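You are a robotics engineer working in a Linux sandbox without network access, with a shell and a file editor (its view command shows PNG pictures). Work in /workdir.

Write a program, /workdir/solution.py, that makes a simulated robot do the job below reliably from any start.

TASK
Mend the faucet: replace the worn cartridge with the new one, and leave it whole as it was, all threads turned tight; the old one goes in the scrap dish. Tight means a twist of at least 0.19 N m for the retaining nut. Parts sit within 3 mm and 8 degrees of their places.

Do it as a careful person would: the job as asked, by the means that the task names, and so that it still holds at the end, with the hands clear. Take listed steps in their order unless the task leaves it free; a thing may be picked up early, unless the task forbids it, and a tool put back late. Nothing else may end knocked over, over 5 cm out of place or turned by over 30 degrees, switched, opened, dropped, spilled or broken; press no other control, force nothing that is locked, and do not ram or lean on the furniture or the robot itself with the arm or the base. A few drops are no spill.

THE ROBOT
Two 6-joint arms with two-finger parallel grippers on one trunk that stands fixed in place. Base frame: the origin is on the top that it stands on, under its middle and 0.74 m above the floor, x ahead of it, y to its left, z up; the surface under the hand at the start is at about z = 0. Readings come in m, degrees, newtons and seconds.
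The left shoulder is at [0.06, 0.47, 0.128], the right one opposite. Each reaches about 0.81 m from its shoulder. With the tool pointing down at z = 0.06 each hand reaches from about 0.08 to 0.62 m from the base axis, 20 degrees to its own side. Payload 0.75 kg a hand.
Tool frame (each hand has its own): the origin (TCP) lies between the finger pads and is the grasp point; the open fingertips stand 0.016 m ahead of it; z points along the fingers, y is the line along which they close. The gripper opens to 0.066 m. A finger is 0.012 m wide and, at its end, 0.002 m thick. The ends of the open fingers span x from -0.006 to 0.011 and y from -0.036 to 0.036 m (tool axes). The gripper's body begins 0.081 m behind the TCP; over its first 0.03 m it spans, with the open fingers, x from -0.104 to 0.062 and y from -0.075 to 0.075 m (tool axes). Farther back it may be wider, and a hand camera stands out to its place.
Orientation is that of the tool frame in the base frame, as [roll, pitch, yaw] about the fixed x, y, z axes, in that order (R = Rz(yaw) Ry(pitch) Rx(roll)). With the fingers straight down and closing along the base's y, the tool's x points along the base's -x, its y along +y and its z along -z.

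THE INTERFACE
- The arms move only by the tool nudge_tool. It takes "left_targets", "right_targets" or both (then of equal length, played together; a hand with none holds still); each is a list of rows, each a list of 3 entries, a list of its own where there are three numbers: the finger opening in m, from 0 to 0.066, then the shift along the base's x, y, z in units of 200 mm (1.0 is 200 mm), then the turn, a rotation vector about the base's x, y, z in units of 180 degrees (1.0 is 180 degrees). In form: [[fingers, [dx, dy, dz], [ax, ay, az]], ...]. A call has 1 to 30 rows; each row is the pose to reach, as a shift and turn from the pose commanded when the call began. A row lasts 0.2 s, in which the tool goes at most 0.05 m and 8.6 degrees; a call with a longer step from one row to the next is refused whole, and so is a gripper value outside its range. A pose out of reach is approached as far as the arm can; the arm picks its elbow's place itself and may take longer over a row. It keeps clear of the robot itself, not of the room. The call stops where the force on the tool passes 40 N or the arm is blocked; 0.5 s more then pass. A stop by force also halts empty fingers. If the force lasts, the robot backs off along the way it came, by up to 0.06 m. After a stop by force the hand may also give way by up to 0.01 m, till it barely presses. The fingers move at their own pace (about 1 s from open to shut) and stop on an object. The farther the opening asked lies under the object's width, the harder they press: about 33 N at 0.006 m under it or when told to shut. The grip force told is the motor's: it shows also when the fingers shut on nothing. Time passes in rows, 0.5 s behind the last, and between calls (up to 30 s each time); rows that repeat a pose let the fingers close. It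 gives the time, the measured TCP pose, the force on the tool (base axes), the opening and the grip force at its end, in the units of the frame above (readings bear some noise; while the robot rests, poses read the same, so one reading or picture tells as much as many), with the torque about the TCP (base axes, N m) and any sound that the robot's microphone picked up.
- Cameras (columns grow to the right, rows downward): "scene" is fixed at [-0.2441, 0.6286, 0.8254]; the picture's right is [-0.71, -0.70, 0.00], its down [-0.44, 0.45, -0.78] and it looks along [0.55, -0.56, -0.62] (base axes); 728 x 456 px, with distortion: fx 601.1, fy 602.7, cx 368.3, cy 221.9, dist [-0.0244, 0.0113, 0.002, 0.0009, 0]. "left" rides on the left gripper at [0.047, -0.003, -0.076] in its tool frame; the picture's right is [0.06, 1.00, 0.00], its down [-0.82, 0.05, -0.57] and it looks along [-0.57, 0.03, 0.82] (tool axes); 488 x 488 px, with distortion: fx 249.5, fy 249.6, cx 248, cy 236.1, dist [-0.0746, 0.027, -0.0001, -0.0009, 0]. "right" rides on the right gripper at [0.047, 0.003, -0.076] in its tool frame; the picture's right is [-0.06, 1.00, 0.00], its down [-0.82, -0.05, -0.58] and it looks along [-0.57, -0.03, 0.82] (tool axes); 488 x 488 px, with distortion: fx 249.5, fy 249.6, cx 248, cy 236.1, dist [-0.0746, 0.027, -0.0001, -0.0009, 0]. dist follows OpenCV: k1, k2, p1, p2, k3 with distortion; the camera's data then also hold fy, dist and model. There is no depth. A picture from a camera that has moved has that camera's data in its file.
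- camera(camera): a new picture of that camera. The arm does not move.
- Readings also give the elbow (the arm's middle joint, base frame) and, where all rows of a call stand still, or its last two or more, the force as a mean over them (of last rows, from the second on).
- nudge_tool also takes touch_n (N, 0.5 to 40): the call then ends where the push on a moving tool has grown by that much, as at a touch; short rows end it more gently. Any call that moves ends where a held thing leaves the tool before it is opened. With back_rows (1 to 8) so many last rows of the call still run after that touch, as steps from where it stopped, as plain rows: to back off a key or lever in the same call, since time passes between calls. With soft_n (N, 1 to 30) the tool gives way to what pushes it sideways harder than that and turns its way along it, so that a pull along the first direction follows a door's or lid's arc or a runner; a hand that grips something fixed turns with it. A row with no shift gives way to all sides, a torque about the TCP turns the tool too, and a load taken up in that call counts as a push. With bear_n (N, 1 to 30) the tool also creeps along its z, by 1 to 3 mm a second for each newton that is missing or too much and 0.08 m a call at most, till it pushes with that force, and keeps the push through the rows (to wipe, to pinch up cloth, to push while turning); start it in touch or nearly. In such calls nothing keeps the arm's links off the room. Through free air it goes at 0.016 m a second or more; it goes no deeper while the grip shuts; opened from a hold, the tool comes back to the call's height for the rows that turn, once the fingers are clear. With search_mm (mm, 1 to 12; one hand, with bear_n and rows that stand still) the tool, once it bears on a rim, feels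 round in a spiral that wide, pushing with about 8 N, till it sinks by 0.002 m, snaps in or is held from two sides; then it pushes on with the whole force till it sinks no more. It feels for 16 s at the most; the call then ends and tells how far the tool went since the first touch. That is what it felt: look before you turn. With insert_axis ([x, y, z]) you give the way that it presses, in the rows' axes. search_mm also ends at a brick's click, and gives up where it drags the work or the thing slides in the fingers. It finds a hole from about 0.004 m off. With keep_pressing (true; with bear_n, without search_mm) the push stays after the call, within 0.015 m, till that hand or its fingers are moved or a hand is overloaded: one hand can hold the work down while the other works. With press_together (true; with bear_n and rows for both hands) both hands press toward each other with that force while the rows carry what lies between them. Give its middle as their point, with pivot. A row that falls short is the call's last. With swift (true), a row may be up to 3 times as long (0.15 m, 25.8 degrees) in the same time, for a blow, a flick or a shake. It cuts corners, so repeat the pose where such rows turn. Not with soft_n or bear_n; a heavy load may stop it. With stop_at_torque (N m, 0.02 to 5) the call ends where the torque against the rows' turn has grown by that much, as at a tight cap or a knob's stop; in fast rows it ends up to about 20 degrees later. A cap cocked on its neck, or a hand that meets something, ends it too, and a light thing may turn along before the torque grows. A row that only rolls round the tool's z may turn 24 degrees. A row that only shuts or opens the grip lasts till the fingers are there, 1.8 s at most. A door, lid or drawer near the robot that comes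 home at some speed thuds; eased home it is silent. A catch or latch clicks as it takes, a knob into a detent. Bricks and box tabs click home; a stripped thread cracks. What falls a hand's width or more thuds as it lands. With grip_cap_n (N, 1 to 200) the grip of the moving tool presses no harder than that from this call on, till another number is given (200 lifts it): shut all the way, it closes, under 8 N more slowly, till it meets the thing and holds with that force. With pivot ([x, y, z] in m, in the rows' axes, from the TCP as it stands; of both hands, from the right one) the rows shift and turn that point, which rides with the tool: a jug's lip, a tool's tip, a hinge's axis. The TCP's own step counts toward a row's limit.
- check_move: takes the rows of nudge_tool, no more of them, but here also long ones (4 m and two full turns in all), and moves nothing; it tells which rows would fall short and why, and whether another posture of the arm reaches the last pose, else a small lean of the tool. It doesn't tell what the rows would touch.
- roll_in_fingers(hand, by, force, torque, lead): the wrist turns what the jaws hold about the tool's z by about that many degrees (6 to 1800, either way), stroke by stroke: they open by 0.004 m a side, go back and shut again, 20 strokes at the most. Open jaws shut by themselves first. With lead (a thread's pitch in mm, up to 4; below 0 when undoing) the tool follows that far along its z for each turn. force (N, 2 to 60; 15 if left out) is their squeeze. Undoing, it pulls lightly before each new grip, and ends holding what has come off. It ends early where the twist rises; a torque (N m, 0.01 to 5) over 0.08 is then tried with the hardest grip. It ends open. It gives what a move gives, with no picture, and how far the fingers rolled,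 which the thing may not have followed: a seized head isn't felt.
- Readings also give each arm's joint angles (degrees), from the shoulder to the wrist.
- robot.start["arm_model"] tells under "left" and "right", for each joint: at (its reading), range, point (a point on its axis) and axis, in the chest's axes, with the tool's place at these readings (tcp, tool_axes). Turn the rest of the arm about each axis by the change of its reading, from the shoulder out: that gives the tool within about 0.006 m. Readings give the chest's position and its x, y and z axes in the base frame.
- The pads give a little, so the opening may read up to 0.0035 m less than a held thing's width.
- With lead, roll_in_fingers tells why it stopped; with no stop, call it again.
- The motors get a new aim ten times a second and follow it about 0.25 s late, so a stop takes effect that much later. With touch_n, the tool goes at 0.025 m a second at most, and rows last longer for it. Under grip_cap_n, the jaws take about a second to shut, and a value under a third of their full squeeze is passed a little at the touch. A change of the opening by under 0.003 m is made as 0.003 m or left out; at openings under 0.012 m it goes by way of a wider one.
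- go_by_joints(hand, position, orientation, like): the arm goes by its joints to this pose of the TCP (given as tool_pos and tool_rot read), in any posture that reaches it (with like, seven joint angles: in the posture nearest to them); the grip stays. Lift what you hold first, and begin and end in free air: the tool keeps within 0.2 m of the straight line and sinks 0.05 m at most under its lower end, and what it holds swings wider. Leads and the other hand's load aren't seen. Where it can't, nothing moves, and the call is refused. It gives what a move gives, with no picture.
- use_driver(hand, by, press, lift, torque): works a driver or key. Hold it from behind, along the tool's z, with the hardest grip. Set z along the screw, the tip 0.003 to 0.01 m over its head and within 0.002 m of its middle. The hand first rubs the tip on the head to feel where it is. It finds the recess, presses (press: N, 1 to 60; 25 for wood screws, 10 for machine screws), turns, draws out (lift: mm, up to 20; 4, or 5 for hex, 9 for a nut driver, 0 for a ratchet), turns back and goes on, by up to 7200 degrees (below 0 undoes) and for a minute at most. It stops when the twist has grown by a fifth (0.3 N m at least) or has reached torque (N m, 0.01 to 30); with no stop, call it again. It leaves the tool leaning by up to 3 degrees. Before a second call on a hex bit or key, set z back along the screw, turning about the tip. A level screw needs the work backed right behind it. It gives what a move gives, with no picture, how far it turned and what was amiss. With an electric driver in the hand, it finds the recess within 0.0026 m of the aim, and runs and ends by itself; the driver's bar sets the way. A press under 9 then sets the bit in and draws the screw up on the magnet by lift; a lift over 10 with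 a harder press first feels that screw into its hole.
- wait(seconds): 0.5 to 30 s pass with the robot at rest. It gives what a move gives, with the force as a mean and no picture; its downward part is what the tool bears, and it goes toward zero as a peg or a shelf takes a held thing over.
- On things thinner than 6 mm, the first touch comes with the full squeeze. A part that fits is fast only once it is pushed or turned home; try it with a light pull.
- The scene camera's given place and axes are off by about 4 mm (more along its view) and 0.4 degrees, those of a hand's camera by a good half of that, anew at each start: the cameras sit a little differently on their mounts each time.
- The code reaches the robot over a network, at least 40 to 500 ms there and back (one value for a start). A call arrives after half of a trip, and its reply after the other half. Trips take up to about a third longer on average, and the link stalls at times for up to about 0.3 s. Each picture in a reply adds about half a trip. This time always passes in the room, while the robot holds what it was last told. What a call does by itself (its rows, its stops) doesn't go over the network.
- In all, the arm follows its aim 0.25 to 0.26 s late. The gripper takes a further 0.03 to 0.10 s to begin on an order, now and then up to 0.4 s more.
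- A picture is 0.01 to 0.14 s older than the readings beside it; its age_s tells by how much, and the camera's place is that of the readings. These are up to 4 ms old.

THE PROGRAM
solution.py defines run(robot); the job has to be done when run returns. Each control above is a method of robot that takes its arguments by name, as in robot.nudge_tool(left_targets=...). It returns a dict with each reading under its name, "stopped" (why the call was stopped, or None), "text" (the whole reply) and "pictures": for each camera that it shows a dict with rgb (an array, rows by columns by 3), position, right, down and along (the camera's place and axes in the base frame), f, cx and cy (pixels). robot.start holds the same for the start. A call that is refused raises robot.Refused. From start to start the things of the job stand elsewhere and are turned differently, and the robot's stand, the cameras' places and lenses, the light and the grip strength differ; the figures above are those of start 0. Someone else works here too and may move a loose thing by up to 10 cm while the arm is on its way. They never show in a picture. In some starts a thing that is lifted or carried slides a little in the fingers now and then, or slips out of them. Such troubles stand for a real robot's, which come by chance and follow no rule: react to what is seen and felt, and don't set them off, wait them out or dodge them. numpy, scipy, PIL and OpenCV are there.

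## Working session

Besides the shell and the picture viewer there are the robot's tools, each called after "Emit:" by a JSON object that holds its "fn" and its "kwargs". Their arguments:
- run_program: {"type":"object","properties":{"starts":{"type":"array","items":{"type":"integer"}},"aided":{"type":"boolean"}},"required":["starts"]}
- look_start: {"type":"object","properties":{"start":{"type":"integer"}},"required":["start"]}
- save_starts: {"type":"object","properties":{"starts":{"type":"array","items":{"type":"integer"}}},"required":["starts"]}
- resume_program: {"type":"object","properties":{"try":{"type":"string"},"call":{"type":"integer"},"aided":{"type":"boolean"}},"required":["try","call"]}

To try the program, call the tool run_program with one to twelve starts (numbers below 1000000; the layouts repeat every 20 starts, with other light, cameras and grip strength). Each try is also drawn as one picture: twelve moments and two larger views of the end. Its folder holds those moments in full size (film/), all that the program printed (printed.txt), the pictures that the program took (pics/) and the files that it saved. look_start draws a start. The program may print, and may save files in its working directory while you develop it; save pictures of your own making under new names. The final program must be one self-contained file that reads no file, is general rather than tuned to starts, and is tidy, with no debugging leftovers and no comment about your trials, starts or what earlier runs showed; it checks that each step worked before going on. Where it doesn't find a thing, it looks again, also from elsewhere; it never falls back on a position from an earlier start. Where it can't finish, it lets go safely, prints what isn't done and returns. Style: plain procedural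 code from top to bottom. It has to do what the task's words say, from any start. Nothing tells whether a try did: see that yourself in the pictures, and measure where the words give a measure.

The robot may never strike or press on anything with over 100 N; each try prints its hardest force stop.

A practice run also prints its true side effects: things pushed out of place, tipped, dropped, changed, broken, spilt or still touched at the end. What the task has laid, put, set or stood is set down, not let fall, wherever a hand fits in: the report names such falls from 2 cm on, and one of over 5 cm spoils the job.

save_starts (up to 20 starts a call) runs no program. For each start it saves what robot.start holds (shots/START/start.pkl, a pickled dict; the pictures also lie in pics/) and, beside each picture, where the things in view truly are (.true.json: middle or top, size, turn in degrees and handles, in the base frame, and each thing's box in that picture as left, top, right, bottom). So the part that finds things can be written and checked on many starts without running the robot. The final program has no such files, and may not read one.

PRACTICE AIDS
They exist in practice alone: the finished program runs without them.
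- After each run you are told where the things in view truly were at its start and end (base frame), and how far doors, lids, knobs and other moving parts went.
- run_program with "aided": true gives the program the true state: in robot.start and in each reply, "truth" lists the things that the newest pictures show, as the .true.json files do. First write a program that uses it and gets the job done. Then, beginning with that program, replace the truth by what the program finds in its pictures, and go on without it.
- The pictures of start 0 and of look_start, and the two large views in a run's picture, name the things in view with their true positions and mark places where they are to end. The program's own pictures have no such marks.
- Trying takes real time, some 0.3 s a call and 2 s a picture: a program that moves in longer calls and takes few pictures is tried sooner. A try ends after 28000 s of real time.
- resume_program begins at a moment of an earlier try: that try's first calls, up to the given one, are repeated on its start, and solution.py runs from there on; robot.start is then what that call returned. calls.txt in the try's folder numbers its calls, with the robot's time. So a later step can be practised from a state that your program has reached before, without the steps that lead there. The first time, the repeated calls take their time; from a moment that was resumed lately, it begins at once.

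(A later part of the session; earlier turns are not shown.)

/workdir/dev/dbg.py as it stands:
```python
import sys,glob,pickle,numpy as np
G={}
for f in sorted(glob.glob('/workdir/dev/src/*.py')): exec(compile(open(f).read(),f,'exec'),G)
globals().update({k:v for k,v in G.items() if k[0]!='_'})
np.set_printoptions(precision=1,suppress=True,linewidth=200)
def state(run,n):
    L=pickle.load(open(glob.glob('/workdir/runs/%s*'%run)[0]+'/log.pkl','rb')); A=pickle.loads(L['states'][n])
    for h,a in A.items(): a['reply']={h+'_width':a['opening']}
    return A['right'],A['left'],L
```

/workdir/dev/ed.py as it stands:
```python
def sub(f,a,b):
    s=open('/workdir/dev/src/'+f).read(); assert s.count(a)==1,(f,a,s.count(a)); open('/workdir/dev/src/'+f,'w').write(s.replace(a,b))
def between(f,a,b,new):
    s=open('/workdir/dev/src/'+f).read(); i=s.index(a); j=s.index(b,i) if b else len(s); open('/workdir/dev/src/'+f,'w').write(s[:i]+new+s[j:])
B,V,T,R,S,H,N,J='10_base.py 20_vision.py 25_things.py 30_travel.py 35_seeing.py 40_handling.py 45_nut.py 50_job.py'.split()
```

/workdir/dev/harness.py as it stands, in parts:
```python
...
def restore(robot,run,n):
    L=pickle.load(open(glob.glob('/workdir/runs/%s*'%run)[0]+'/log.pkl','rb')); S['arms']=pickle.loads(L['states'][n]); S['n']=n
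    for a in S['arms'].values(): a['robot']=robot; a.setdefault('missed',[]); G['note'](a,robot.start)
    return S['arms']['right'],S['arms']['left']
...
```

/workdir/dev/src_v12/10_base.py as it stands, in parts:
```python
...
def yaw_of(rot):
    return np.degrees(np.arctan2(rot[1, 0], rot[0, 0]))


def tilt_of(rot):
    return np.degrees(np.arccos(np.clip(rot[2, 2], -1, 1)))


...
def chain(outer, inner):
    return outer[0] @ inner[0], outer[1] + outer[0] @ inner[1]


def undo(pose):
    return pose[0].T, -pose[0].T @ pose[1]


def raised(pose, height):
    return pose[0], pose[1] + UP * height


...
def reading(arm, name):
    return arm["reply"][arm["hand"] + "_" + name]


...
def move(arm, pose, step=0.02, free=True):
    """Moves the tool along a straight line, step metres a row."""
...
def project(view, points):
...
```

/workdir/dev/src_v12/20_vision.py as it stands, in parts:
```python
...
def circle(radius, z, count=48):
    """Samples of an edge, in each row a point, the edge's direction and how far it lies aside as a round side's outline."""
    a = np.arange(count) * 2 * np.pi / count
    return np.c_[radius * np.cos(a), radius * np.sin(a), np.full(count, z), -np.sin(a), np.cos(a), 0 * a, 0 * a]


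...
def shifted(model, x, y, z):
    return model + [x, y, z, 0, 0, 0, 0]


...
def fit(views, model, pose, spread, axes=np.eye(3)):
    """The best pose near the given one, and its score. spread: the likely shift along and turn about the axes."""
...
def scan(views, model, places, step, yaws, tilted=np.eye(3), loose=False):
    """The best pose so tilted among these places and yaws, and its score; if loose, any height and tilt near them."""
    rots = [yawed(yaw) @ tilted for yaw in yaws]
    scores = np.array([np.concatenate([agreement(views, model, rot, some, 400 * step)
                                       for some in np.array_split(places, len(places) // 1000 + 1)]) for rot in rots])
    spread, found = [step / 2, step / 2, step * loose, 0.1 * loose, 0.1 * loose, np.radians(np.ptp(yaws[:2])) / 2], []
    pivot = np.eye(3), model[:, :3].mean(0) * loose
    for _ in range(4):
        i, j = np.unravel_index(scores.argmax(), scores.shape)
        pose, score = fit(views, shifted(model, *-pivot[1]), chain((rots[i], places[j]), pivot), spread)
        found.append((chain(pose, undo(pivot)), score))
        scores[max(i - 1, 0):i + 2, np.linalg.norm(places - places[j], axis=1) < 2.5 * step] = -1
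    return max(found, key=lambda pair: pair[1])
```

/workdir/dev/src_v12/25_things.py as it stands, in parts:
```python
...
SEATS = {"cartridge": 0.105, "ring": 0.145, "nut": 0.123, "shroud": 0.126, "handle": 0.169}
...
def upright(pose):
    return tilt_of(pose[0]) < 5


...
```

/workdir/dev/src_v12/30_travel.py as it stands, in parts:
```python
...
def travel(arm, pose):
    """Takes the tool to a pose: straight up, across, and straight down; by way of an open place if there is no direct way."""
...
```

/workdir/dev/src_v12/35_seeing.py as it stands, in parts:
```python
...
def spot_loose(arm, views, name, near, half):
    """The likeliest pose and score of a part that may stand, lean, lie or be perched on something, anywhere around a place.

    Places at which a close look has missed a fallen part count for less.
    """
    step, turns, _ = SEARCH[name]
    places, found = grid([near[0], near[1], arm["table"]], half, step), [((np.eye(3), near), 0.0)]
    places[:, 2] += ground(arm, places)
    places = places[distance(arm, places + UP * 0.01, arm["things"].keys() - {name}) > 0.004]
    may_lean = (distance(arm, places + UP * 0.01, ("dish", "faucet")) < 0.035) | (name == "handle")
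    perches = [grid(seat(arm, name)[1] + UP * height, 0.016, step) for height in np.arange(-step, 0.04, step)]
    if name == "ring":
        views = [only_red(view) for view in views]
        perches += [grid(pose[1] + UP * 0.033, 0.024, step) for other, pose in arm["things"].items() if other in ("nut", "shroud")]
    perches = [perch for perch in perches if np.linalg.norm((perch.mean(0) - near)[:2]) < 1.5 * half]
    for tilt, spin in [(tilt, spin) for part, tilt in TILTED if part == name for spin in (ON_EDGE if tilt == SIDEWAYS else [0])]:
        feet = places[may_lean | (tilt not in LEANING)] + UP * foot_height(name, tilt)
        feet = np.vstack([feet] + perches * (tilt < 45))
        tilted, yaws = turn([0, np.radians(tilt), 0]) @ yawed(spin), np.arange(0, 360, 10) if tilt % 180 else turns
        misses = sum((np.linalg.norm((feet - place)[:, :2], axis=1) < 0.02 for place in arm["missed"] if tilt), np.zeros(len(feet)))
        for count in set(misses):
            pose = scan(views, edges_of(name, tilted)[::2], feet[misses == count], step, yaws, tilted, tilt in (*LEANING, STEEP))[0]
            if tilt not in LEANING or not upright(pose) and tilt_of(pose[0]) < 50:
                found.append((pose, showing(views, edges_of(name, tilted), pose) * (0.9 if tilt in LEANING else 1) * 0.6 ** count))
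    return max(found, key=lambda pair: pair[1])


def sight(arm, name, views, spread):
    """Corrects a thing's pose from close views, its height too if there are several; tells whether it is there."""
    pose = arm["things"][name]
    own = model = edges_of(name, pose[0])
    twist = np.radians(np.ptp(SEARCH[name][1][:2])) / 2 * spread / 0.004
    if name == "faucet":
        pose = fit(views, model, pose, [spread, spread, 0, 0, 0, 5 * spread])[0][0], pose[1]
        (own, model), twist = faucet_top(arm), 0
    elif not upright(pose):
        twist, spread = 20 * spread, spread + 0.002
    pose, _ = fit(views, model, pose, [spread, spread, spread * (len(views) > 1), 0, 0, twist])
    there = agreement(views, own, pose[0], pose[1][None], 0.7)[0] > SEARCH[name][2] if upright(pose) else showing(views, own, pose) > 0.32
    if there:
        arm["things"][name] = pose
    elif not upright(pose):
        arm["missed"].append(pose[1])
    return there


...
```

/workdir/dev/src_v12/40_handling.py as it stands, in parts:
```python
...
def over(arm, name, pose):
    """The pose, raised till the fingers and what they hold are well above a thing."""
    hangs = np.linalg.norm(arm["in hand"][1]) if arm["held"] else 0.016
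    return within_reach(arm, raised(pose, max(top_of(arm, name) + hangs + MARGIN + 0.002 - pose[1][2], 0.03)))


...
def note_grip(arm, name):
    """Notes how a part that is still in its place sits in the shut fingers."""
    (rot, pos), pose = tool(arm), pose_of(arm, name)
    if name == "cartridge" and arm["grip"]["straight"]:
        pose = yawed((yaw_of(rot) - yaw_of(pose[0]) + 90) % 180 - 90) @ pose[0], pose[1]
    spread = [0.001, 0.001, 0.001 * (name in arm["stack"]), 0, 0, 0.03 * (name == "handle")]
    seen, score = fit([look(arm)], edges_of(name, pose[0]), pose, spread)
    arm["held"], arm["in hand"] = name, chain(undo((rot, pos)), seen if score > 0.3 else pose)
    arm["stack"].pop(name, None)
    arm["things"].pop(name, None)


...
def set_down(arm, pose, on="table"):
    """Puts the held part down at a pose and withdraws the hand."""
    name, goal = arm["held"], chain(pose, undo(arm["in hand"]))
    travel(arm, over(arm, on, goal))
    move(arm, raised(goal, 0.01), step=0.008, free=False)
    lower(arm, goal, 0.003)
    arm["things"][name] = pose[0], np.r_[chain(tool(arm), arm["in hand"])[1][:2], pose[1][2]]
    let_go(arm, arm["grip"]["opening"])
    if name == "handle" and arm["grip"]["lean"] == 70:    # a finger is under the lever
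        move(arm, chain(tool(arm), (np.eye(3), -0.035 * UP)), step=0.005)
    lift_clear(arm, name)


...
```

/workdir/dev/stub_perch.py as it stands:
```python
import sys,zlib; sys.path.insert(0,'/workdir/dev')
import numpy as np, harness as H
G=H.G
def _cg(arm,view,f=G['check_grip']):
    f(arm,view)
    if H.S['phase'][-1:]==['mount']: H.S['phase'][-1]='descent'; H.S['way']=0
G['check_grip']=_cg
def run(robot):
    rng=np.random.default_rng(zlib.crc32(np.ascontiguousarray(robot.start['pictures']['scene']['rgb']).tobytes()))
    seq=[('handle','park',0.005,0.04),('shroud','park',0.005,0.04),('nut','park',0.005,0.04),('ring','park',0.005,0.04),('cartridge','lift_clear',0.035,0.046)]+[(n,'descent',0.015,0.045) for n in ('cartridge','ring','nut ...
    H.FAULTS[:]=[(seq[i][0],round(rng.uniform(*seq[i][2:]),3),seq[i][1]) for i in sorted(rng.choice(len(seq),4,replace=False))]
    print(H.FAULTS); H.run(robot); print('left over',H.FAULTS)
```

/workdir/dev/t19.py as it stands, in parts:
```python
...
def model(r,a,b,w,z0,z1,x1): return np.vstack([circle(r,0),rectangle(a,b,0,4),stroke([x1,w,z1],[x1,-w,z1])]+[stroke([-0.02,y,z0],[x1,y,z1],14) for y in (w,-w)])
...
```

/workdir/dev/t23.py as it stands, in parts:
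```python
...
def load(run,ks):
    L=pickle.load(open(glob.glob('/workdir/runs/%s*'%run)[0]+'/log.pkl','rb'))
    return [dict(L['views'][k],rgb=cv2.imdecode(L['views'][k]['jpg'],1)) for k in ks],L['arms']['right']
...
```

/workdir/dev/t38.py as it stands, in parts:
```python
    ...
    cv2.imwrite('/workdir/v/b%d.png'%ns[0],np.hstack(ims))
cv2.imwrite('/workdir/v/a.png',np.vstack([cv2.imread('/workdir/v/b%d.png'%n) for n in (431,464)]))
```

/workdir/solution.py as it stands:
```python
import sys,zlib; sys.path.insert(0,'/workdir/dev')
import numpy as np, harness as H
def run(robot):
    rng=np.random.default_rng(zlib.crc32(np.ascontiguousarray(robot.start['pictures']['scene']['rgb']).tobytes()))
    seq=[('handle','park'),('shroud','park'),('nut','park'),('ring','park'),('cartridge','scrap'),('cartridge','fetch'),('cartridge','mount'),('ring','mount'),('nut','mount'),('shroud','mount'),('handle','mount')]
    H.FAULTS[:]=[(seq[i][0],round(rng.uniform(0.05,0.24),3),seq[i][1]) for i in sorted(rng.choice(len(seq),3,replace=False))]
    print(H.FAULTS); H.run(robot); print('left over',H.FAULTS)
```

```bash
cd /workdir; grep -v "fit#\|scan#" runs/081_start215/log.txt | grep -B14 -A6 "STOP.* N" | cut -c1-200 | head -60; grep -v "fit#\|scan#\|travel" runs/081_start215/log.txt | grep -B12 "Mishap: the handle slipped" | cut -c1-170
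```

```text
  53        HEARD pop
  53    lift_clear() ->  [ 149.7 -135.8  228.9] y-97.2 t[0.5 0.2] F[ 1.4 -0.5 -5.1] Mz 0.08 w 27.9
  53   park() right
  54    set_down([ 320.  -360.    -2.9] y143.4 t[0. 0.]) right
  55         H faucet handle below TCP -2.9 tilt 1 z 0.212 w 27.9 SLID
  56         H faucet handle below TCP 51.4 tilt 90 z 0.0 w 8.1 SLID
  56         STOP stopped in row 9 (right hand): the held thing left the tool; the commanded pose is now the measured one
  56  !! Mishap: the handle slipped in the fingers.
  56  free_hand() right
  57   lift_clear() ->  [ 322.  -353.8  125.6] y143.1 t[0.9 0.6] F[-0.4  0.1 -4.9] Mz -0.03 w 8.1
  57   park() right
  58        T faucet handle [0.325, -0.351, 0.075] -69.0 90 [0.03, 0.12]
  58    set_down([ 320.  -360.    -2.9] y143.4 t[0. 0.]) right
  60         T faucet handle [0.351, -0.356, 0.017] 106.0 33 [-0.025, 0.059]
  60         STOP stopped in row 4 (right hand): the force on the tool passed its limit at 51 N (the readings are from after the stop); the commanded pose is now the measured one
  60  !! Mishap: the handle slipped in the fingers.
  60  free_hand() right
  61       T faucet handle [0.346, -0.363, 0.01] 111.0 30 [-0.029, 0.049]
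  62   fingers(0.066) -> 0.066 [ 320.5 -351.    91.5] y143.8 t[1.2 0.6] F[-0.4 -0.7 -2.1] Mz 0.04 w 66.0
  63  search(handle) right
  66   travel([ 324.2 -400.1  280. ] y-85.3 t[0. 0.]) ->  [ 324.1 -400.9  281.5] y-85.8 t[-0.3 -0.1] F[5.4 1.6 3.2] Mz -0.05 w 66.0
  46      SIGHT faucet ['handle'] 1 True 1.15
  49      SIGHT faucet ['handle'] 2 True 1.07
  50    settle([ 148.6 -134.8  187.6] y-96.8 t[0. 0.]) ->  [ 148.5 -135.3  187.8] y-96.9 t[0.2 0.2] F[-1.1 -4.3 -4.1] Mz -0.02 w 54.9
  51    fingers(0) -> 0.0279 [ 148.9 -135.   188.3] y-96.9 t[0.4 0.3] F[ 0.9  0.4 -0.3] Mz 0.09 w 27.9
  53        H faucet handle below TCP -0.1 tilt 0 z 0.21 w 27.9 
  53        HEARD pop
  53    lift_clear() ->  [ 149.7 -135.8  228.9] y-97.2 t[0.5 0.2] F[ 1.4 -0.5 -5.1] Mz 0.08 w 27.9
  53   park() right
  54    set_down([ 320.  -360.    -2.9] y143.4 t[0. 0.]) right
  55         H faucet handle below TCP -2.9 tilt 1 z 0.212 w 27.9 SLID
  56         H faucet handle below TCP 51.4 tilt 90 z 0.0 w 8.1 SLID
  56         STOP stopped in row 9 (right hand): the held thing left the tool; the commanded pose is now the measured one
  56  !! Mishap: the handle slipped in the fingers.
  56  free_hand() right
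  57   lift_clear() ->  [ 322.  -353.8  125.6] y143.1 t[0.9 0.6] F[-0.4  0.1 -4.9] Mz -0.03 w 8.1
  57   park() right
  58        T faucet handle [0.325, -0.351, 0.075] -69.0 90 [0.03, 0.12]
  58    set_down([ 320.  -360.    -2.9] y143.4 t[0. 0.]) right
  60         T faucet handle [0.351, -0.356, 0.017] 106.0 33 [-0.025, 0.059]
  60         STOP stopped in row 4 (right hand): the force on the tool passed its limit at 51 N (the readings are from after the stop); the commanded pose is now the meas
  60  !! Mishap: the handle slipped in the fingers.
```

```bash
cd /workdir; grep "^ 15[25] \|^ 16[36] " runs/081_start202/log.txt | cut -c1-190; cd dev; cat > t41.py <<'E'
import sys; from dbg import *
L=pickle.load(open(glob.glob('/workdir/runs/%s*'%sys.argv[1])[0]+'/log.pkl','rb')); ims=[]
for i in map(int,sys.argv[2:]):
    ks,model,p0,(p,s),spread=L['fits'][i]
    for k in ks[:3]:
        v=L['views'][k]; im=cv2.resize(cv2.imdecode(v['jpg'],1)[...,::-1],None,fx=2,fy=2,interpolation=cv2.INTER_CUBIC)
        px=project(v,model[:,:3]@p[0].T+p[1])*2+0.5
        for x in px: cv2.circle(im,tuple(int(u) for u in x),1,(0,255,0),-1)
        c=np.clip(px.mean(0).astype(int),240,976-240); im=im[c[1]-240:c[1]+240,c[0]-240:c[0]+240].copy(); cv2.putText(im,'%d v%d %.2f'%(i,k,s),(4,16),0,0.6,(0,255,255),2); ims.append(im)
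while len(ims)%3: ims.append(0*ims[0])
cv2.imwrite('/workdir/v/a.png',np.vstack([np.hstack(ims[i:i+3]) for i in range(0,len(ims),3)]))
E
```

```text
 152      scan#151 v[45, 46, 47] 57 0.65 [ 444.2 -442.6    2.1] y117.5 t[0. 0.] 5.4s
 152      scan#152 v[45, 46, 47] 57 0.82 [ 439.5 -432.2    4.3] y123.2 t[  9.5 -20.2] 5.0s
 152      scan#153 v[45, 46, 47] 57 0.82 [ 439.5 -432.2    4.3] y123.3 t[  9.6 -20.3] 3.9s
 152      scan#154 v[45, 46, 47] 42 0.35 [ 429.2 -435.3   16. ] y108.9 t[54.2 17.7] 4.3s
 152      scan#155 v[45, 46, 47] 42 0.37 [ 450.1 -429.    16. ] y131.0 t[-42.4 -38. ] 4.0s
 152      scan#156 v[45, 46, 47] 49 0.82 [ 443.7 -441.7   31.6] y123.3 t[ 3.8 -5.8] 3.0s
 152  fetch(handle) right
 152   pick(handle) right
 155      fit#157 v[48] 98 0.37 [ 442.1 -433.    31.6] y122.2 t[ 3.7 -5.9] d [-1.6  8.7  0. ] -1.0
 155      SIGHT handle  1 False 0.37
 155    search(handle) right
 163       scan#158 v[50, 51, 52] 57 0.64 [ 444.  -442.6    2.1] y117.5 t[0. 0.] 5.0s
 163       scan#159 v[50, 51, 52] 57 0.42 [ 488.9 -516.1   -7.4] y-60.5 t[-5.   5.7] 3.8s
 163       scan#160 v[50, 51, 52] 57 0.82 [ 438.9 -432.6    4.7] y123.2 t[ 10.1 -19.3] 0.2s
 163       scan#161 v[50, 51, 52] 57 0.41 [ 448.5 -446.6    6.8] y-49.4 t[-11.4   8.5] 4.9s
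 163       scan#162 v[50, 51, 52] 57 1.00 [ 439.5 -433.6    8.4] y123.5 t[ 13.3 -24.1] 0.3s
 163       scan#163 v[50, 51, 52] 42 0.35 [ 300.2 -348.1   20. ] y20.5 t[ 19.2 -53.7] 7.0s
 163       scan#164 v[50, 51, 52] 42 0.38 [ 430.2 -441.1   16. ] y112.5 t[52.9 21.1] 0.3s
 163       scan#165 v[50, 51, 52] 42 0.34 [ 480.1 -521.4   16. ] y-48.6 t[42.2 38.3] 5.2s
 163       scan#166 v[50, 51, 52] 42 0.37 [ 450.1 -429.8   16. ] y131.1 t[-42.4 -38.1] 0.2s
 163       scan#167 v[50, 51, 52] 49 0.41 [ 488.  -515.5   31.6] y-61.4 t[-3.3  6.1] 3.1s
 163       scan#168 v[50, 51, 52] 49 0.82 [ 443.6 -441.7   31.6] y123.0 t[ 3.8 -5.9] 0.1s
 166      fit#169 v[53] 114 0.31 [ 445.7 -439.2    2.1] y117.7 t[0. 0.] d [1.7 3.4 0. ] 0.2
 166      SIGHT handle  1 False 0.31
 166    search(handle) right
```

```bash
cd /workdir/dev; cat > e79.py <<'E'
from ed import *
sub(V,'''    spread, found = [step / 2, step / 2, step * loose, 0.1 * loose, 0.1 * loose, np.radians(np.ptp(yaws[:2])) / 2], []
    pivot = np.eye(3), model[:, :3].mean(0) * loose
''','''    spreads = [[step / 2, step / 2, step * free, 0.1 * free, 0.1 * free, np.radians(np.ptp(yaws[:2])) / 2] for free in range(1 + loose)]
    pivot, found = (np.eye(3), model[:, :3].mean(0) * loose), []
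''')
sub(V,'''        pose, score = fit(views, shifted(model, *-pivot[1]), chain((rots[i], places[j]), pivot), spread)
        found.append((chain(pose, undo(pivot)), score))
''','''        for spread in spreads:
            pose, score = fit(views, shifted(model, *-pivot[1]), chain((rots[i], places[j]), pivot), spread)
            found.append((chain(pose, undo(pivot)), score))
''')
sub(S,'''    Places at which a close look has missed a fallen part count for less.''','''    Poses in which a close look has missed it count for less.''')
sub(S,'''        misses = sum((np.linalg.norm((feet - place)[:, :2], axis=1) < 0.02 for place in arm["missed"] if tilt), np.zeros(len(feet)))
''','''        alike = [pos for rot, pos in arm["missed"] if abs(tilt_of(rot) - abs(tilt)) < 10]
        misses = sum((np.linalg.norm((feet - pos)[:, :2], axis=1) < 0.02 for pos in alike), np.zeros(len(feet)))
''')
sub(S,'''    elif not upright(pose):
        arm["missed"].append(pose[1])
''','''    elif name in SEATS:
        arm["missed"].append(pose)
''')
sub(H,'''    arm["held"], arm["in hand"] = name, chain(undo((rot, pos)), seen if score > 0.3 else pose)
''','''    arm["held"], arm["in hand"], arm["missed"] = name, chain(undo((rot, pos)), seen if score > 0.3 else pose), []
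''')
sub(H,'''    travel(arm, over(arm, on, goal))
    move(arm, raised(goal, 0.01), step=0.008, free=False)
''','''    if reading(arm, "width") < arm["grip"]["width"] - 0.006:    # it has slid in the fingers and may hang by its end
        travel(arm, raised(goal, 0.1))
    else:
        travel(arm, over(arm, on, goal))
        move(arm, raised(goal, 0.01), step=0.008, free=False)
''')
E
PYTHONPATH=. python e79.py; awk 'length>140{print FILENAME": "FNR}' src/*.py
cat > t42.py <<'E'
from dbg import *
import cv2
a,Lf,L=state('081_start202',152)
def V(k):
    v=dict(L['views'][k],edges={},mask=1); v['rgb']=cv2.imdecode(v['jpg'],1); return v
a['missed']=[]
for ks in ([45,46,47],[50,51,52]):
    p,s=spot_loose(a,[V(k) for k in ks],'handle',np.array([0.44,-0.44,0]),0.1); print(p[1]*1000,tilt_of(p[0]),yaw_of(p[0]),s)
E
python t42.py; grep -v "fit#\|scan#\|travel" ../runs/081_start215/log.txt | sed -n '/injected slip of the nut/,$p' | awk '/injected slip of the nut/{c++} c==2' | cut -c1-170 | head -70
```

```text
[ 437.8 -434.7    8. ] 29.085521508561175 122.87100439473436 0.7427637406358307
[ 437.4 -434.7    8.5] 29.548610894736964 123.1179931308877 0.7492524821611964
 445        STOP injected slip of the nut
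 445  !! Mishap: the nut slipped in the fingers.
 445  free_hand() right
 447   fingers(0.066) -> 0.066 [ 362.6 -235.3  271.3] y67.0 t[-0.5 -0.4] F[ 0.3 -0.5  1.7] Mz -0.07 w 66.0
 448  search(nut) right
 457  rake(nut) right
 458   fingers(0) -> 0 [ 338.5 -190.7  281.2] y117.7 t[0.3 0.1] F[-5.1 -5.3 -4. ] Mz -0.04 w 0.0
 458  !! Mishap: there is no room to get at the nut.
 458  free_hand() right
 460   fingers(0.066) -> 0.0657 [ 338.2 -190.2  280.9] y117.7 t[0.2 0.2] F[2.6 3.6 1.7] Mz -0.08 w 65.7
 461  search(nut) right
 469  rake(nut) right
 470   fingers(0) -> 0 [ 410.7 -282.5  281.6] y85.2 t[-0.1  0.1] F[-5.8 -2.  -3.6] Mz -0.07 w 0.0
 470  !! Mishap: there is no room to get at the nut.
 470  free_hand() right
 472   fingers(0.066) -> 0.066 [ 409.6 -282.9  283.2] y85.3 t[-0.3 -0. ] F[-3.4 -2.4 -2.7] Mz 0.02 w 66.0
 473  search(nut) right
 499  search(nut) left
 525  rake(nut) right
 526   fingers(0) -> 0 [ 300.5 -421.8  280.5] y179.4 t[ 0.1 -0.2] F[-1.4 -0.3 -1.5] Mz 0.06 w 0.0
 529     SIGHT nut  1 False 0.22
 529   search(nut) right
 537    search(nut) right
 564     SIGHT nut  1 False 0.23
 564   search(nut) right
 587  !! Mishap: there is no room to get at the nut.
 587  free_hand() right
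 589   fingers(0.066) -> 0.066 [ 133.4 -202.1  268.7] y15.2 t[-13.5  -4.7] F[-2.5 -5.9 -3.8] Mz -0.05 w 66.0
 590  search(nut) right
 599  search(nut) left
 626  fetch(nut) left
 626   pick(nut) left
 630      SIGHT nut  1 True 0.67
 632        SHORT out of reach, approached as far as the arm can: row 9 (row 9: the arm would meet the robot's body; short by 0.007 m and 0.0 degrees) right_tool_pos: [0.
 633      SIGHT nut  2 True 0.39
 634        SHORT out of reach, approached as far as the arm can: row 1 (row 1: the arm would meet the robot's body; short by 0.01 m and 1.0 degrees) right_tool_pos: [0.2
 635        SHORT out of reach, approached as far as the arm can: row 1 (row 1: the arm would meet the robot's body; short by 0.009 m and 1.0 degrees) right_tool_pos: [0.
 638    settle([62.2 27.1 44.5] y9.3 t[-34.2 -16.5]) ->  [55.5 28.9 43.1] y8.3 t[-34.8 -15.6] F[-6.   6.5  5.9] Mz 0.28 w 65.7
 639        T faucet body [0.148, -0.08, 0.065] -97.0 0 [0.0, 0.129]
 639        T new cartridge [0.142, -0.13, 0.147] -98.0 0 [0.105, 0.189]
 639    fingers(0) -> 0 [60.8 24.2 44.8] y8.2 t[-34.5 -17.1] F[-5.6  2.1  4.6] Mz -0.12 w 0.0
 639  !! Mishap: the fingers don't shut on the nut.
 639  free_hand() left
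 641   fingers(0.066) -> 0.066 [60.7 24.9 44.7] y8.1 t[-34.6 -16.9] F[ 0.1 -0.6 -1. ] Mz -0.18 w 66.0
 642       MISS 8.4
 642  search(nut) left
 649       T pressure ring [0.143, -0.129, 0.149] 97.0 0 [0.145, 0.153]
 653   search(nut) left
 680  fetch(nut) right
 680   pick(nut) right
 683      SIGHT nut  1 False 0.27
 683    search(nut) right
 691     search(nut) right
 718      SIGHT nut  1 True 1.16
 721      SIGHT nut  2 True 1.41
 724    settle([ 474.9 -429.6   15.6] y-30.0 t[ 28.5 -16.4]) ->  [ 475.5 -429.7   16.7] y-31.1 t[ 28.3 -16.7] F[-2.5 -1.1  0.2] Mz -0.01 w 66.0
 725    fingers(0) -> 0.0499 [ 477.1 -429.7   17.7] y-30.9 t[ 28.7 -16.5] F[ 0.7 -0.8  0.7] Mz -0.05 w 49.9
 727        H retaining nut below TCP 1.1 tilt 0 z 0.027 w 49.9 
 727    lift_clear() ->  [ 477.3 -430.9   45.1] y-31.2 t[ 28.5 -16.9] F[ 0.1 -0.5 -7.7] Mz 0.07 w 49.9
 727   set_down([ 360.  -320.    -2.9] y117.2 t[0. 0.]) right
 735    lower([ 359.2 -321.6   21.1] y86.2 t[ 1.6 33. ], 0.003) -> -0.001619 [ 361.7 -319.7   19.5] y86.3 t[ 2.1 33.5] F[ 0.3 -0.3  6.8] Mz 0.12 w 49.9
 737        T retaining nut [0.36, -0.308, 0.017] 108.0 0 [0.0, 0.033]
 737    fingers(0.066) -> 0.066 [ 364.5 -318.6   20.6] y86.0 t[ 2.9 33.8] F[ 3.3 -0.5 -1.5] Mz 0.04 w 66.0
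 738    lift_clear(nut) ->  [ 366.9 -317.7   70.4] y85.8 t[ 3.3 34.1] F[-0.3 -2.  -5.3] Mz -0.02 w 66.0
 738   search(nut) right
 747  put_on(nut) right
 747   pick(nut) right
 750      SIGHT nut  1 True 1.33
 753      SIGHT nut  2 True 1.30
 753    settle([ 364.1 -317.2   19.8] y120.0 t[0. 0.]) ->  [ 364.6 -317.    19.5] y120.1 t[0.2 0.3] F[0.7 0.5 3.3] Mz -0.04 w 66.0
```

```bash
cd /workdir; cp -r dev/src dev/src_v13; cp dev/stub_perch.py solution.py
```

```text
(no output)
```

Emit:
{"fn": "run_program", "kwargs": {"starts": [206,207,208,209,210,212], "aided": true}}

```text
start 206: the program ran to its end; ended at 1476 s after 640 calls; force stops 0; side effects: none; picture: runs/082_start206/film.png
truly, at the start (base frame, m): faucet body middle [0.164, -0.033, 0.065], turned -105.0 degrees; new cartridge middle [0.307, 0.22, 0.042], turned -75.0 degrees; chrome shroud middle [0.151, -0.081, 0.143], turned -105.0 degrees; faucet handle middle [0.158, -0.053, 0.189], turned -105.0 degrees; worn cartridge middle [0.151, -0.081, 0.147], turned -105.0 degrees; scrap dish top [0.312, -0.345, 0.004], turned -109.0 degrees; scrap dish middle [0.312, -0.345, 0.014], turned -109.0 degrees
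truly, at the end (base frame, m): faucet body middle [0.164, -0.033, 0.065], turned -105.0 degrees; new cartridge middle [0.151, -0.082, 0.147], turned -105.0 degrees; chrome shroud middle [0.151, -0.082, 0.143], turned -114.0 degrees; faucet handle middle [0.159, -0.054, 0.189], turned -105.0 degrees; worn cartridge middle [0.312, -0.345, 0.046], turned -155.0 degrees; scrap dish top [0.312, -0.345, 0.004], turned -109.0 degrees; scrap dish middle [0.312, -0.345, 0.014], turned -109.0 degrees
[('handle', 0.012, 'park'), ('nut', 0.041, 'descent'), ('shroud', 0.018, 'descent'), ('handle', 0.026, 'descent')]
Mishap: the handle slipped in the fingers.
Mishap: the nut slipped in the fingers.
Mishap: the shroud slipped in the fingers.
The faucet is mended.
calls 640 real 1335 s
left over [('handle', 0.026, 'descent')]

start 207: the program ran to its end; ended at 1426 s after 698 calls; force stops 0; side effects: none; picture: runs/082_start207/film.png
truly, at the start (base frame, m): faucet body middle [0.203, 0.03, 0.065], turned -72.0 degrees; new cartridge middle [0.238, 0.203, 0.042], turned -81.0 degrees; chrome shroud middle [0.218, -0.018, 0.143], turned -72.0 degrees; faucet handle middle [0.209, 0.009, 0.189], turned -72.0 degrees; worn cartridge middle [0.218, -0.018, 0.147], turned -72.0 degrees; scrap dish top [0.283, -0.336, 0.004], turned -87.0 degrees; scrap dish middle [0.283, -0.336, 0.014], turned -87.0 degrees; faucet leaflet middle [0.505, -0.026, 0.133], turned -86.0 degrees
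truly, at the end (base frame, m): faucet body middle [0.205, 0.031, 0.065], turned -71.0 degrees; new cartridge middle [0.221, -0.017, 0.147], turned -72.0 degrees; chrome shroud middle [0.221, -0.017, 0.143], turned -173.0 degrees; retaining nut middle [0.221, -0.017, 0.14], turned 163.0 degrees; faucet handle middle [0.212, 0.011, 0.189], turned -72.0 degrees; worn cartridge middle [0.285, -0.338, 0.046], turned -149.0 degrees; scrap dish top [0.283, -0.336, 0.004], turned -87.0 degrees; scrap dish middle [0.283, -0.336, 0.014], turned -87.0 degrees
[('shroud', 0.033, 'park'), ('ring', 0.016, 'park'), ('cartridge', 0.037, 'lift_clear'), ('handle', 0.012, 'descent')]
Mishap: the shroud slipped in the fingers.
Mishap: the nut slipped in the fingers.
Mishap: the ring slipped in the fingers.
Mishap: the cartridge slipped in the fingers.
Mishap: the cartridge doesn't go onto its seat.
The faucet is mended.
calls 698 real 1196 s
left over [('handle', 0.012, 'descent')]

start 208: the program ran to its end; ended at 1125 s after 604 calls; force stops 0; side effects: none; picture: runs/082_start208/film.png
truly, at the start (base frame, m): faucet body middle [0.205, -0.01, 0.065], turned -115.0 degrees; new cartridge middle [0.262, 0.234, 0.042], turned -96.0 degrees; chrome shroud middle [0.184, -0.055, 0.143], turned -115.0 degrees; faucet handle middle [0.196, -0.029, 0.189], turned -115.0 degrees; worn cartridge middle [0.184, -0.055, 0.147], turned -115.0 degrees; scrap dish top [0.3, -0.323, 0.004], turned -123.0 degrees; scrap dish middle [0.3, -0.323, 0.014], turned -123.0 degrees
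truly, at the end (base frame, m): faucet body middle [0.205, -0.011, 0.065], turned -115.0 degrees; new cartridge middle [0.184, -0.055, 0.147], turned -115.0 degrees; pressure ring middle [0.185, -0.055, 0.149], turned 56.0 degrees; chrome shroud middle [0.184, -0.056, 0.143], turned 108.0 degrees; faucet handle middle [0.196, -0.03, 0.189], turned -116.0 degrees; worn cartridge middle [0.303, -0.323, 0.046], turned -149.0 degrees; scrap dish top [0.3, -0.323, 0.004], turned -123.0 degrees; scrap dish middle [0.3, -0.323, 0.014], turned -123.0 degrees
[('shroud', 0.027, 'park'), ('nut', 0.038, 'park'), ('ring', 0.021, 'descent'), ('nut', 0.028, 'descent')]
Mishap: the shroud slipped in the fingers.
Mishap: the nut slipped in the fingers.
Mishap: the ring slipped in the fingers.
Mishap: the right arm was stopped (it falls short).
Mishap: the right arm was stopped (it falls short).
Mishap: the nut slipped in the fingers.
The faucet is mended.
calls 604 real 902 s
left over []

start 209: the program ran to its end; ended at 2006 s after 962 calls; force stops 0; side effects: none; picture: runs/082_start209/film.png
truly, at the start (base frame, m): faucet body middle [0.175, -0.061, 0.065], turned -108.0 degrees; new cartridge middle [0.208, 0.238, 0.042], turned -62.0 degrees; chrome shroud middle [0.16, -0.109, 0.143], turned -108.0 degrees; faucet handle middle [0.169, -0.081, 0.189], turned -108.0 degrees; worn cartridge middle [0.16, -0.109, 0.147], turned -108.0 degrees; scrap dish top [0.242, -0.327, 0.004], turned -64.0 degrees; scrap dish middle [0.242, -0.327, 0.014], turned -64.0 degrees
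truly, at the end (base frame, m): faucet body middle [0.175, -0.061, 0.065], turned -108.0 degrees; new cartridge middle [0.16, -0.109, 0.147], turned 72.0 degrees; chrome shroud middle [0.16, -0.11, 0.143], turned -107.0 degrees; faucet handle middle [0.169, -0.082, 0.189], turned -109.0 degrees; worn cartridge middle [0.248, -0.326, 0.046], turned -143.0 degrees; scrap dish top [0.242, -0.327, 0.004], turned -64.0 degrees; scrap dish middle [0.242, -0.327, 0.014], turned -64.0 degrees
[('shroud', 0.04, 'park'), ('nut', 0.037, 'park'), ('cartridge', 0.017, 'descent'), ('nut', 0.017, 'descent')]
Mishap: the shroud slipped in the fingers.
Mishap: the nut slipped in the fingers.
Mishap: the cartridge slipped in the fingers.
Mishap: the cartridge isn't where it seemed to be.
Mishap: there is no room to take the cartridge.
Mishap: the cartridge isn't where it seemed to be.
Mishap: the nut slipped in the fingers.
The faucet is mended.
calls 962 real 2315 s
left over []

start 210: the program ran to its end; ended at 976 s after 552 calls; force stops 0; side effects: none; picture: runs/082_start210/film.png
truly, at the start (base frame, m): faucet body middle [0.214, -0.06, 0.065], turned -58.0 degrees; new cartridge middle [0.244, 0.16, 0.042], turned -89.0 degrees; chrome shroud middle [0.241, -0.103, 0.143], turned -58.0 degrees; faucet handle middle [0.225, -0.078, 0.189], turned -58.0 degrees; scrap dish top [0.261, -0.351, 0.004], turned -94.0 degrees; scrap dish middle [0.261, -0.351, 0.014], turned -94.0 degrees; faucet leaflet middle [0.485, -0.092, 0.133], turned -97.0 degrees
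truly, at the end (base frame, m): faucet body middle [0.214, -0.06, 0.065], turned -58.0 degrees; new cartridge middle [0.241, -0.102, 0.147], turned -59.0 degrees; chrome shroud middle [0.241, -0.102, 0.143], turned -61.0 degrees; retaining nut middle [0.241, -0.103, 0.14], turned -21.0 degrees; faucet handle middle [0.226, -0.078, 0.189], turned -58.0 degrees; worn cartridge middle [0.265, -0.351, 0.046], turned -150.0 degrees; scrap dish top [0.261, -0.351, 0.004], turned -94.0 degrees; scrap dish middle [0.261, -0.351, 0.014], turned -94.0 degrees; faucet leaflet middle [0.485, -0.092, 0.133], turned -97.0 degrees
[('shroud', 0.019, 'park'), ('ring', 0.007, 'park'), ('cartridge', 0.036, 'lift_clear'), ('shroud', 0.026, 'descent')]
Mishap: the shroud slipped in the fingers.
Mishap: the ring slipped in the fingers.
Mishap: the cartridge slipped in the fingers.
Mishap: the shroud slipped in the fingers.
The faucet is mended.
calls 552 real 804 s
left over []

start 212: the program ran to its end; ended at 1112 s after 621 calls; force stops 0; side effects: none; picture: runs/082_start212/film.png
truly, at the start (base frame, m): faucet body middle [0.264, -0.057, 0.065], turned -47.0 degrees; new cartridge middle [0.382, 0.235, 0.042], turned -98.0 degrees; chrome shroud middle [0.298, -0.093, 0.143], turned -47.0 degrees; faucet handle middle [0.278, -0.072, 0.189], turned -47.0 degrees; worn cartridge middle [0.298, -0.093, 0.147], turned -47.0 degrees; scrap dish top [0.365, -0.339, 0.004], turned -61.0 degrees; scrap dish middle [0.365, -0.339, 0.014], turned -61.0 degrees
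truly, at the end (base frame, m): faucet body middle [0.264, -0.057, 0.065], turned -47.0 degrees; new cartridge middle [0.298, -0.094, 0.147], turned -46.0 degrees; chrome shroud middle [0.298, -0.094, 0.143], turned -54.0 degrees; faucet handle middle [0.278, -0.073, 0.189], turned -46.0 degrees; worn cartridge middle [0.37, -0.338, 0.046], turned -157.0 degrees; scrap dish top [0.366, -0.339, 0.004], turned -61.0 degrees; scrap dish middle [0.366, -0.339, 0.014], turned -61.0 degrees
[('ring', 0.024, 'park'), ('ring', 0.017, 'descent'), ('shroud', 0.04, 'descent'), ('handle', 0.007, 'descent')]
Mishap: the ring slipped in the fingers.
Mishap: the ring slipped in the fingers.
Mishap: the shroud slipped in the fingers.
Mishap: the right arm was stopped (injected slip of the handle).
Mishap: the handle doesn't go onto its seat.
The faucet is mended.
calls 621 real 938 s
left over []
```

```bash
cd /workdir; grep -v "fit#\|scan#" runs/082_start208/log.txt | grep -B14 "falls short" | cut -c1-210; echo ------; grep -v "fit#\|scan#\|travel" runs/082_start209/log.txt | sed -n '/injected slip of the cartridge/,/injected slip of the nut/p' | cut -c1-170 | head -75
```

```text
 360       MISS 11.5
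 360  search(ring) right
 362       MISS 8.3
 363   travel([222.8 -86.4 280. ] y-36.5 t[0. 0.]) ->  [222.9 -86.5 274.5] y-36.5 t[0.7 0.3] F[2.6 7.3 1. ] Mz -0.12 w 66.1
 366   travel([ 160.3 -101.4  280. ] y-116.5 t[0. 0.]) ->  [160.  -99.7 276.1] y-116.4 t[-0.2 -1.8] F[ 4.3 10.4  4.6] Mz 0.13 w 66.1
 368   travel([137.9 -34.4 280. ] y153.5 t[0. 0.]) ->  [140.6 -34.1 280.9] y153.8 t[-2.   0.2] F[ -2.3 -12.8  -6.9] Mz 0.09 w 66.1
 369  fetch(ring) right
 369   pick(ring) right
 371    travel([185.1 -64.5 211.2] y-104.5 t[ 6.8 50. ]) ->  [187.1 -64.5 211.1] y-103.4 t[ 7.8 49.6] F[-1.6  0.5  3.2] Mz 0.07 w 60.0
 372      SIGHT ring  1 True 0.63
 375      SIGHT ring  2 True 0.76
 380    settle([180.8 -65.5 171.3] y-112.4 t[13.6 48.5]) ->  [179.1 -65.5 170.1] y-109.7 t[13.1 48.4] F[ 1.4 -0.7 -1.8] Mz -0.11 w 60.0
 381    fingers(0) -> 0.0376 [180.4 -65.  171.4] y-110.2 t[13.2 48.5] F[ 1.7  0.7 -1. ] Mz 0.05 w 37.6
 383        SHORT out of reach, approached as far as the arm can: row 4 (row 4: the arm can't take that pose from this posture; short by 0.007 m and 2.0 degrees) right joints allow a turn about the tool's z of:
 383  !! Mishap: the right arm was stopped (it falls short).
 383  free_hand() right
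 384       SHORT out of reach, approached as far as the arm can: row 1 (row 1: the arm can't take that pose from this posture; short by 0.006 m and 0.0 degrees) right joints allow a turn about the tool's z of: 
 384  !! Mishap: the right arm was stopped (it falls short).
------
 288        STOP injected slip of the cartridge
 288  !! Mishap: the cartridge slipped in the fingers.
 288  free_hand() right
 290   fingers(0.066) -> 0.0661 [ 160.6 -115.3  214.1] y-108.7 t[-0.4 -0.7] F[-1.7 -4.1 -1.6] Mz 0.10 w 66.1
 291  search(cartridge) right
 299   search(cartridge) right
 325  search(cartridge) left
 352  fetch(cartridge) left
 352   pick(cartridge) left
 355      SIGHT cartridge  1 False 0.26
 355    search(cartridge) left
 363     search(cartridge) left
 388        MISS 8.6
 390      SIGHT cartridge  1 False 0.60
 390    search(cartridge) left
 417      SIGHT cartridge  1 False 0.52
 417  !! Mishap: the cartridge isn't where it seemed to be.
 417  free_hand() left
 419   fingers(0.066) -> 0.0655 [ 186.2 -144.6  228.3] y101.4 t[ -5.1 -31.1] F[-0.1 -3.4  0.6] Mz -0.01 w 65.5
 420  search(cartridge) left
 429   search(cartridge) left
 456  search(cartridge) right
 482  fetch(cartridge) left
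 482   pick(cartridge) left
 485      SIGHT cartridge  1 False 0.23
 485    search(cartridge) left
 493     search(cartridge) left
 517  !! Mishap: there is no room to take the cartridge.
 517  free_hand() left
 519   fingers(0.066) -> 0.0655 [129.2 202.2 270.1] y-15.2 t[-14.1   3.9] F[-1.4  1.7 -1.5] Mz -0.08 w 65.5
 520  search(cartridge) left
 546  search(cartridge) right
 572  fetch(cartridge) left
 572   pick(cartridge) left
 575      SIGHT cartridge  1 False 0.23
 575    search(cartridge) left
 583     search(cartridge) left
 610      SIGHT cartridge  1 False 0.52
 610    search(cartridge) left
 636      SIGHT cartridge  1 False 0.26
 636  !! Mishap: the cartridge isn't where it seemed to be.
 636  free_hand() left
 638   fingers(0.066) -> 0.0655 [ 166.  -150.2  228.1] y115.5 t[ 20.9 -25.7] F[  0.9 -16.6   5.5] Mz 0.07 w 65.5
 639  search(cartridge) left
 641       MISS 9.2
 647   search(cartridge) left
 674  search(cartridge) right
 697  fetch(cartridge) right
 697   pick(cartridge) right
 701      SIGHT cartridge  1 True 0.87
 704      SIGHT cartridge  2 True 0.82
 705    settle([ 165.9 -147.6  171.3] y96.7 t[-1.4 12.7]) ->  [ 165.8 -148.   172.6] y96.5 t[-1.  12.3] F[-2.2 -2.7 -3.8] Mz -0.02 w 54.9
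 706    fingers(0) -> 0.0227 [ 165.9 -147.9  172.8] y96.5 t[-1.  12.4] F[-2.2 -1.9 -0.3] Mz -0.05 w 22.7
 708    lift_clear() ->  [ 166.6 -148.8  215. ] y96.4 t[-0.9 12.2] F[ 0.1 -1.8 -5.7] Mz 0.10 w 22.7
 708   set_down([ 260.  -200.     0.6] y-66.5 t[0. 0.]) right
 711        H new cartridge below TCP 20.7 tilt 8 z 0.164 w 22.7 
 716    lower([ 261.8 -203.9   63.9] y-66.8 t[-13.5  30.2], 0.003) -> 0.0009755 [ 265.3 -200.2   64.8] y-67.0 t[-13.1  30.8] F[-0.7 -2.6 12.9] Mz 0.10 w 22.7
 718        T new cartridge [0.265, -0.193, 0.042] 81.0 0 [0.0, 0.084]
 718    fingers(0.055) -> 0.0546 [ 266.4 -200.7   64.9] y-67.0 t[-13.1  30.7] F[-4.3 -5.1 -0.1] Mz 0.09 w 54.6
 719    lift_clear(cartridge) ->  [ 268.5 -198.7  121.7] y-67.3 t[-13.  31.] F[-1.4 -0.8 -5.7] Mz -0.03 w 54.6
 719   search(cartridge) right
 727  put_on(cartridge) right
 727   pick(cartridge) right
 730      SIGHT cartridge  1 True 0.97
 733      SIGHT cartridge  2 True 0.87
 734    settle([ 264.5 -200.4   80.3] y-99.8 t[0. 0.]) ->  [ 264.4 -200.5   81.2] y-100.2 t[-0.2  0. ] F[-0.6  0.2 -2. ] Mz -0.10 w 39.5
 735    fingers(0) -> 0.007 [ 264.6 -200.7   81.3] y-100.2 t[-0.2 -0.1] F[1.2 2.8 0.4] Mz -0.06 w 7.0
 737        H new cartridge below TCP 39.2 tilt 1 z 0.029 w 7.0 
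 737    lift_clear() ->  [ 264.4 -202.8  110.2] y-100.3 t[-0.2 -0.4] F[ 0.7 -1.3 -6.2] Mz 0.07 w 7.0
 737   mount() right
 740      SIGHT faucet [] 1 True 1.12
 744    settle([ 162.5 -114.6  216.7] y-109.0 t[-0.2 -0.1], 0.0005) ->  [ 162.4 -114.7  216.4] y-109.0 t[-0.1  0.2] F[0.6 3.3 0.5] Mz 0.00 w 7.0
 745      ENTRY cartridge v240 true off [0.6 0.4] est [-0.3  0. ] inhand [-0.8  0.9 83.1] dyaw -180.0 tilt 0 z 135.0 est 132.6
 750    lower([ 162.5 -114.6  188.7] y-109.0 t[-0.2 -0.1], 0.005) -> -0.001976 [ 162.9 -114.2  186.8] y-108.9 t[-0.1  0.2] F[ 1.4  4.2 12.8] Mz -0.09 w 7.0
 752   fingers(0.04) -> 0.0403 [ 162.7 -114.7  187. ] y-108.9 t[-0.1  0.1] F[-0.5 -3.2 -2.2] Mz -0.01 w 40.3
```

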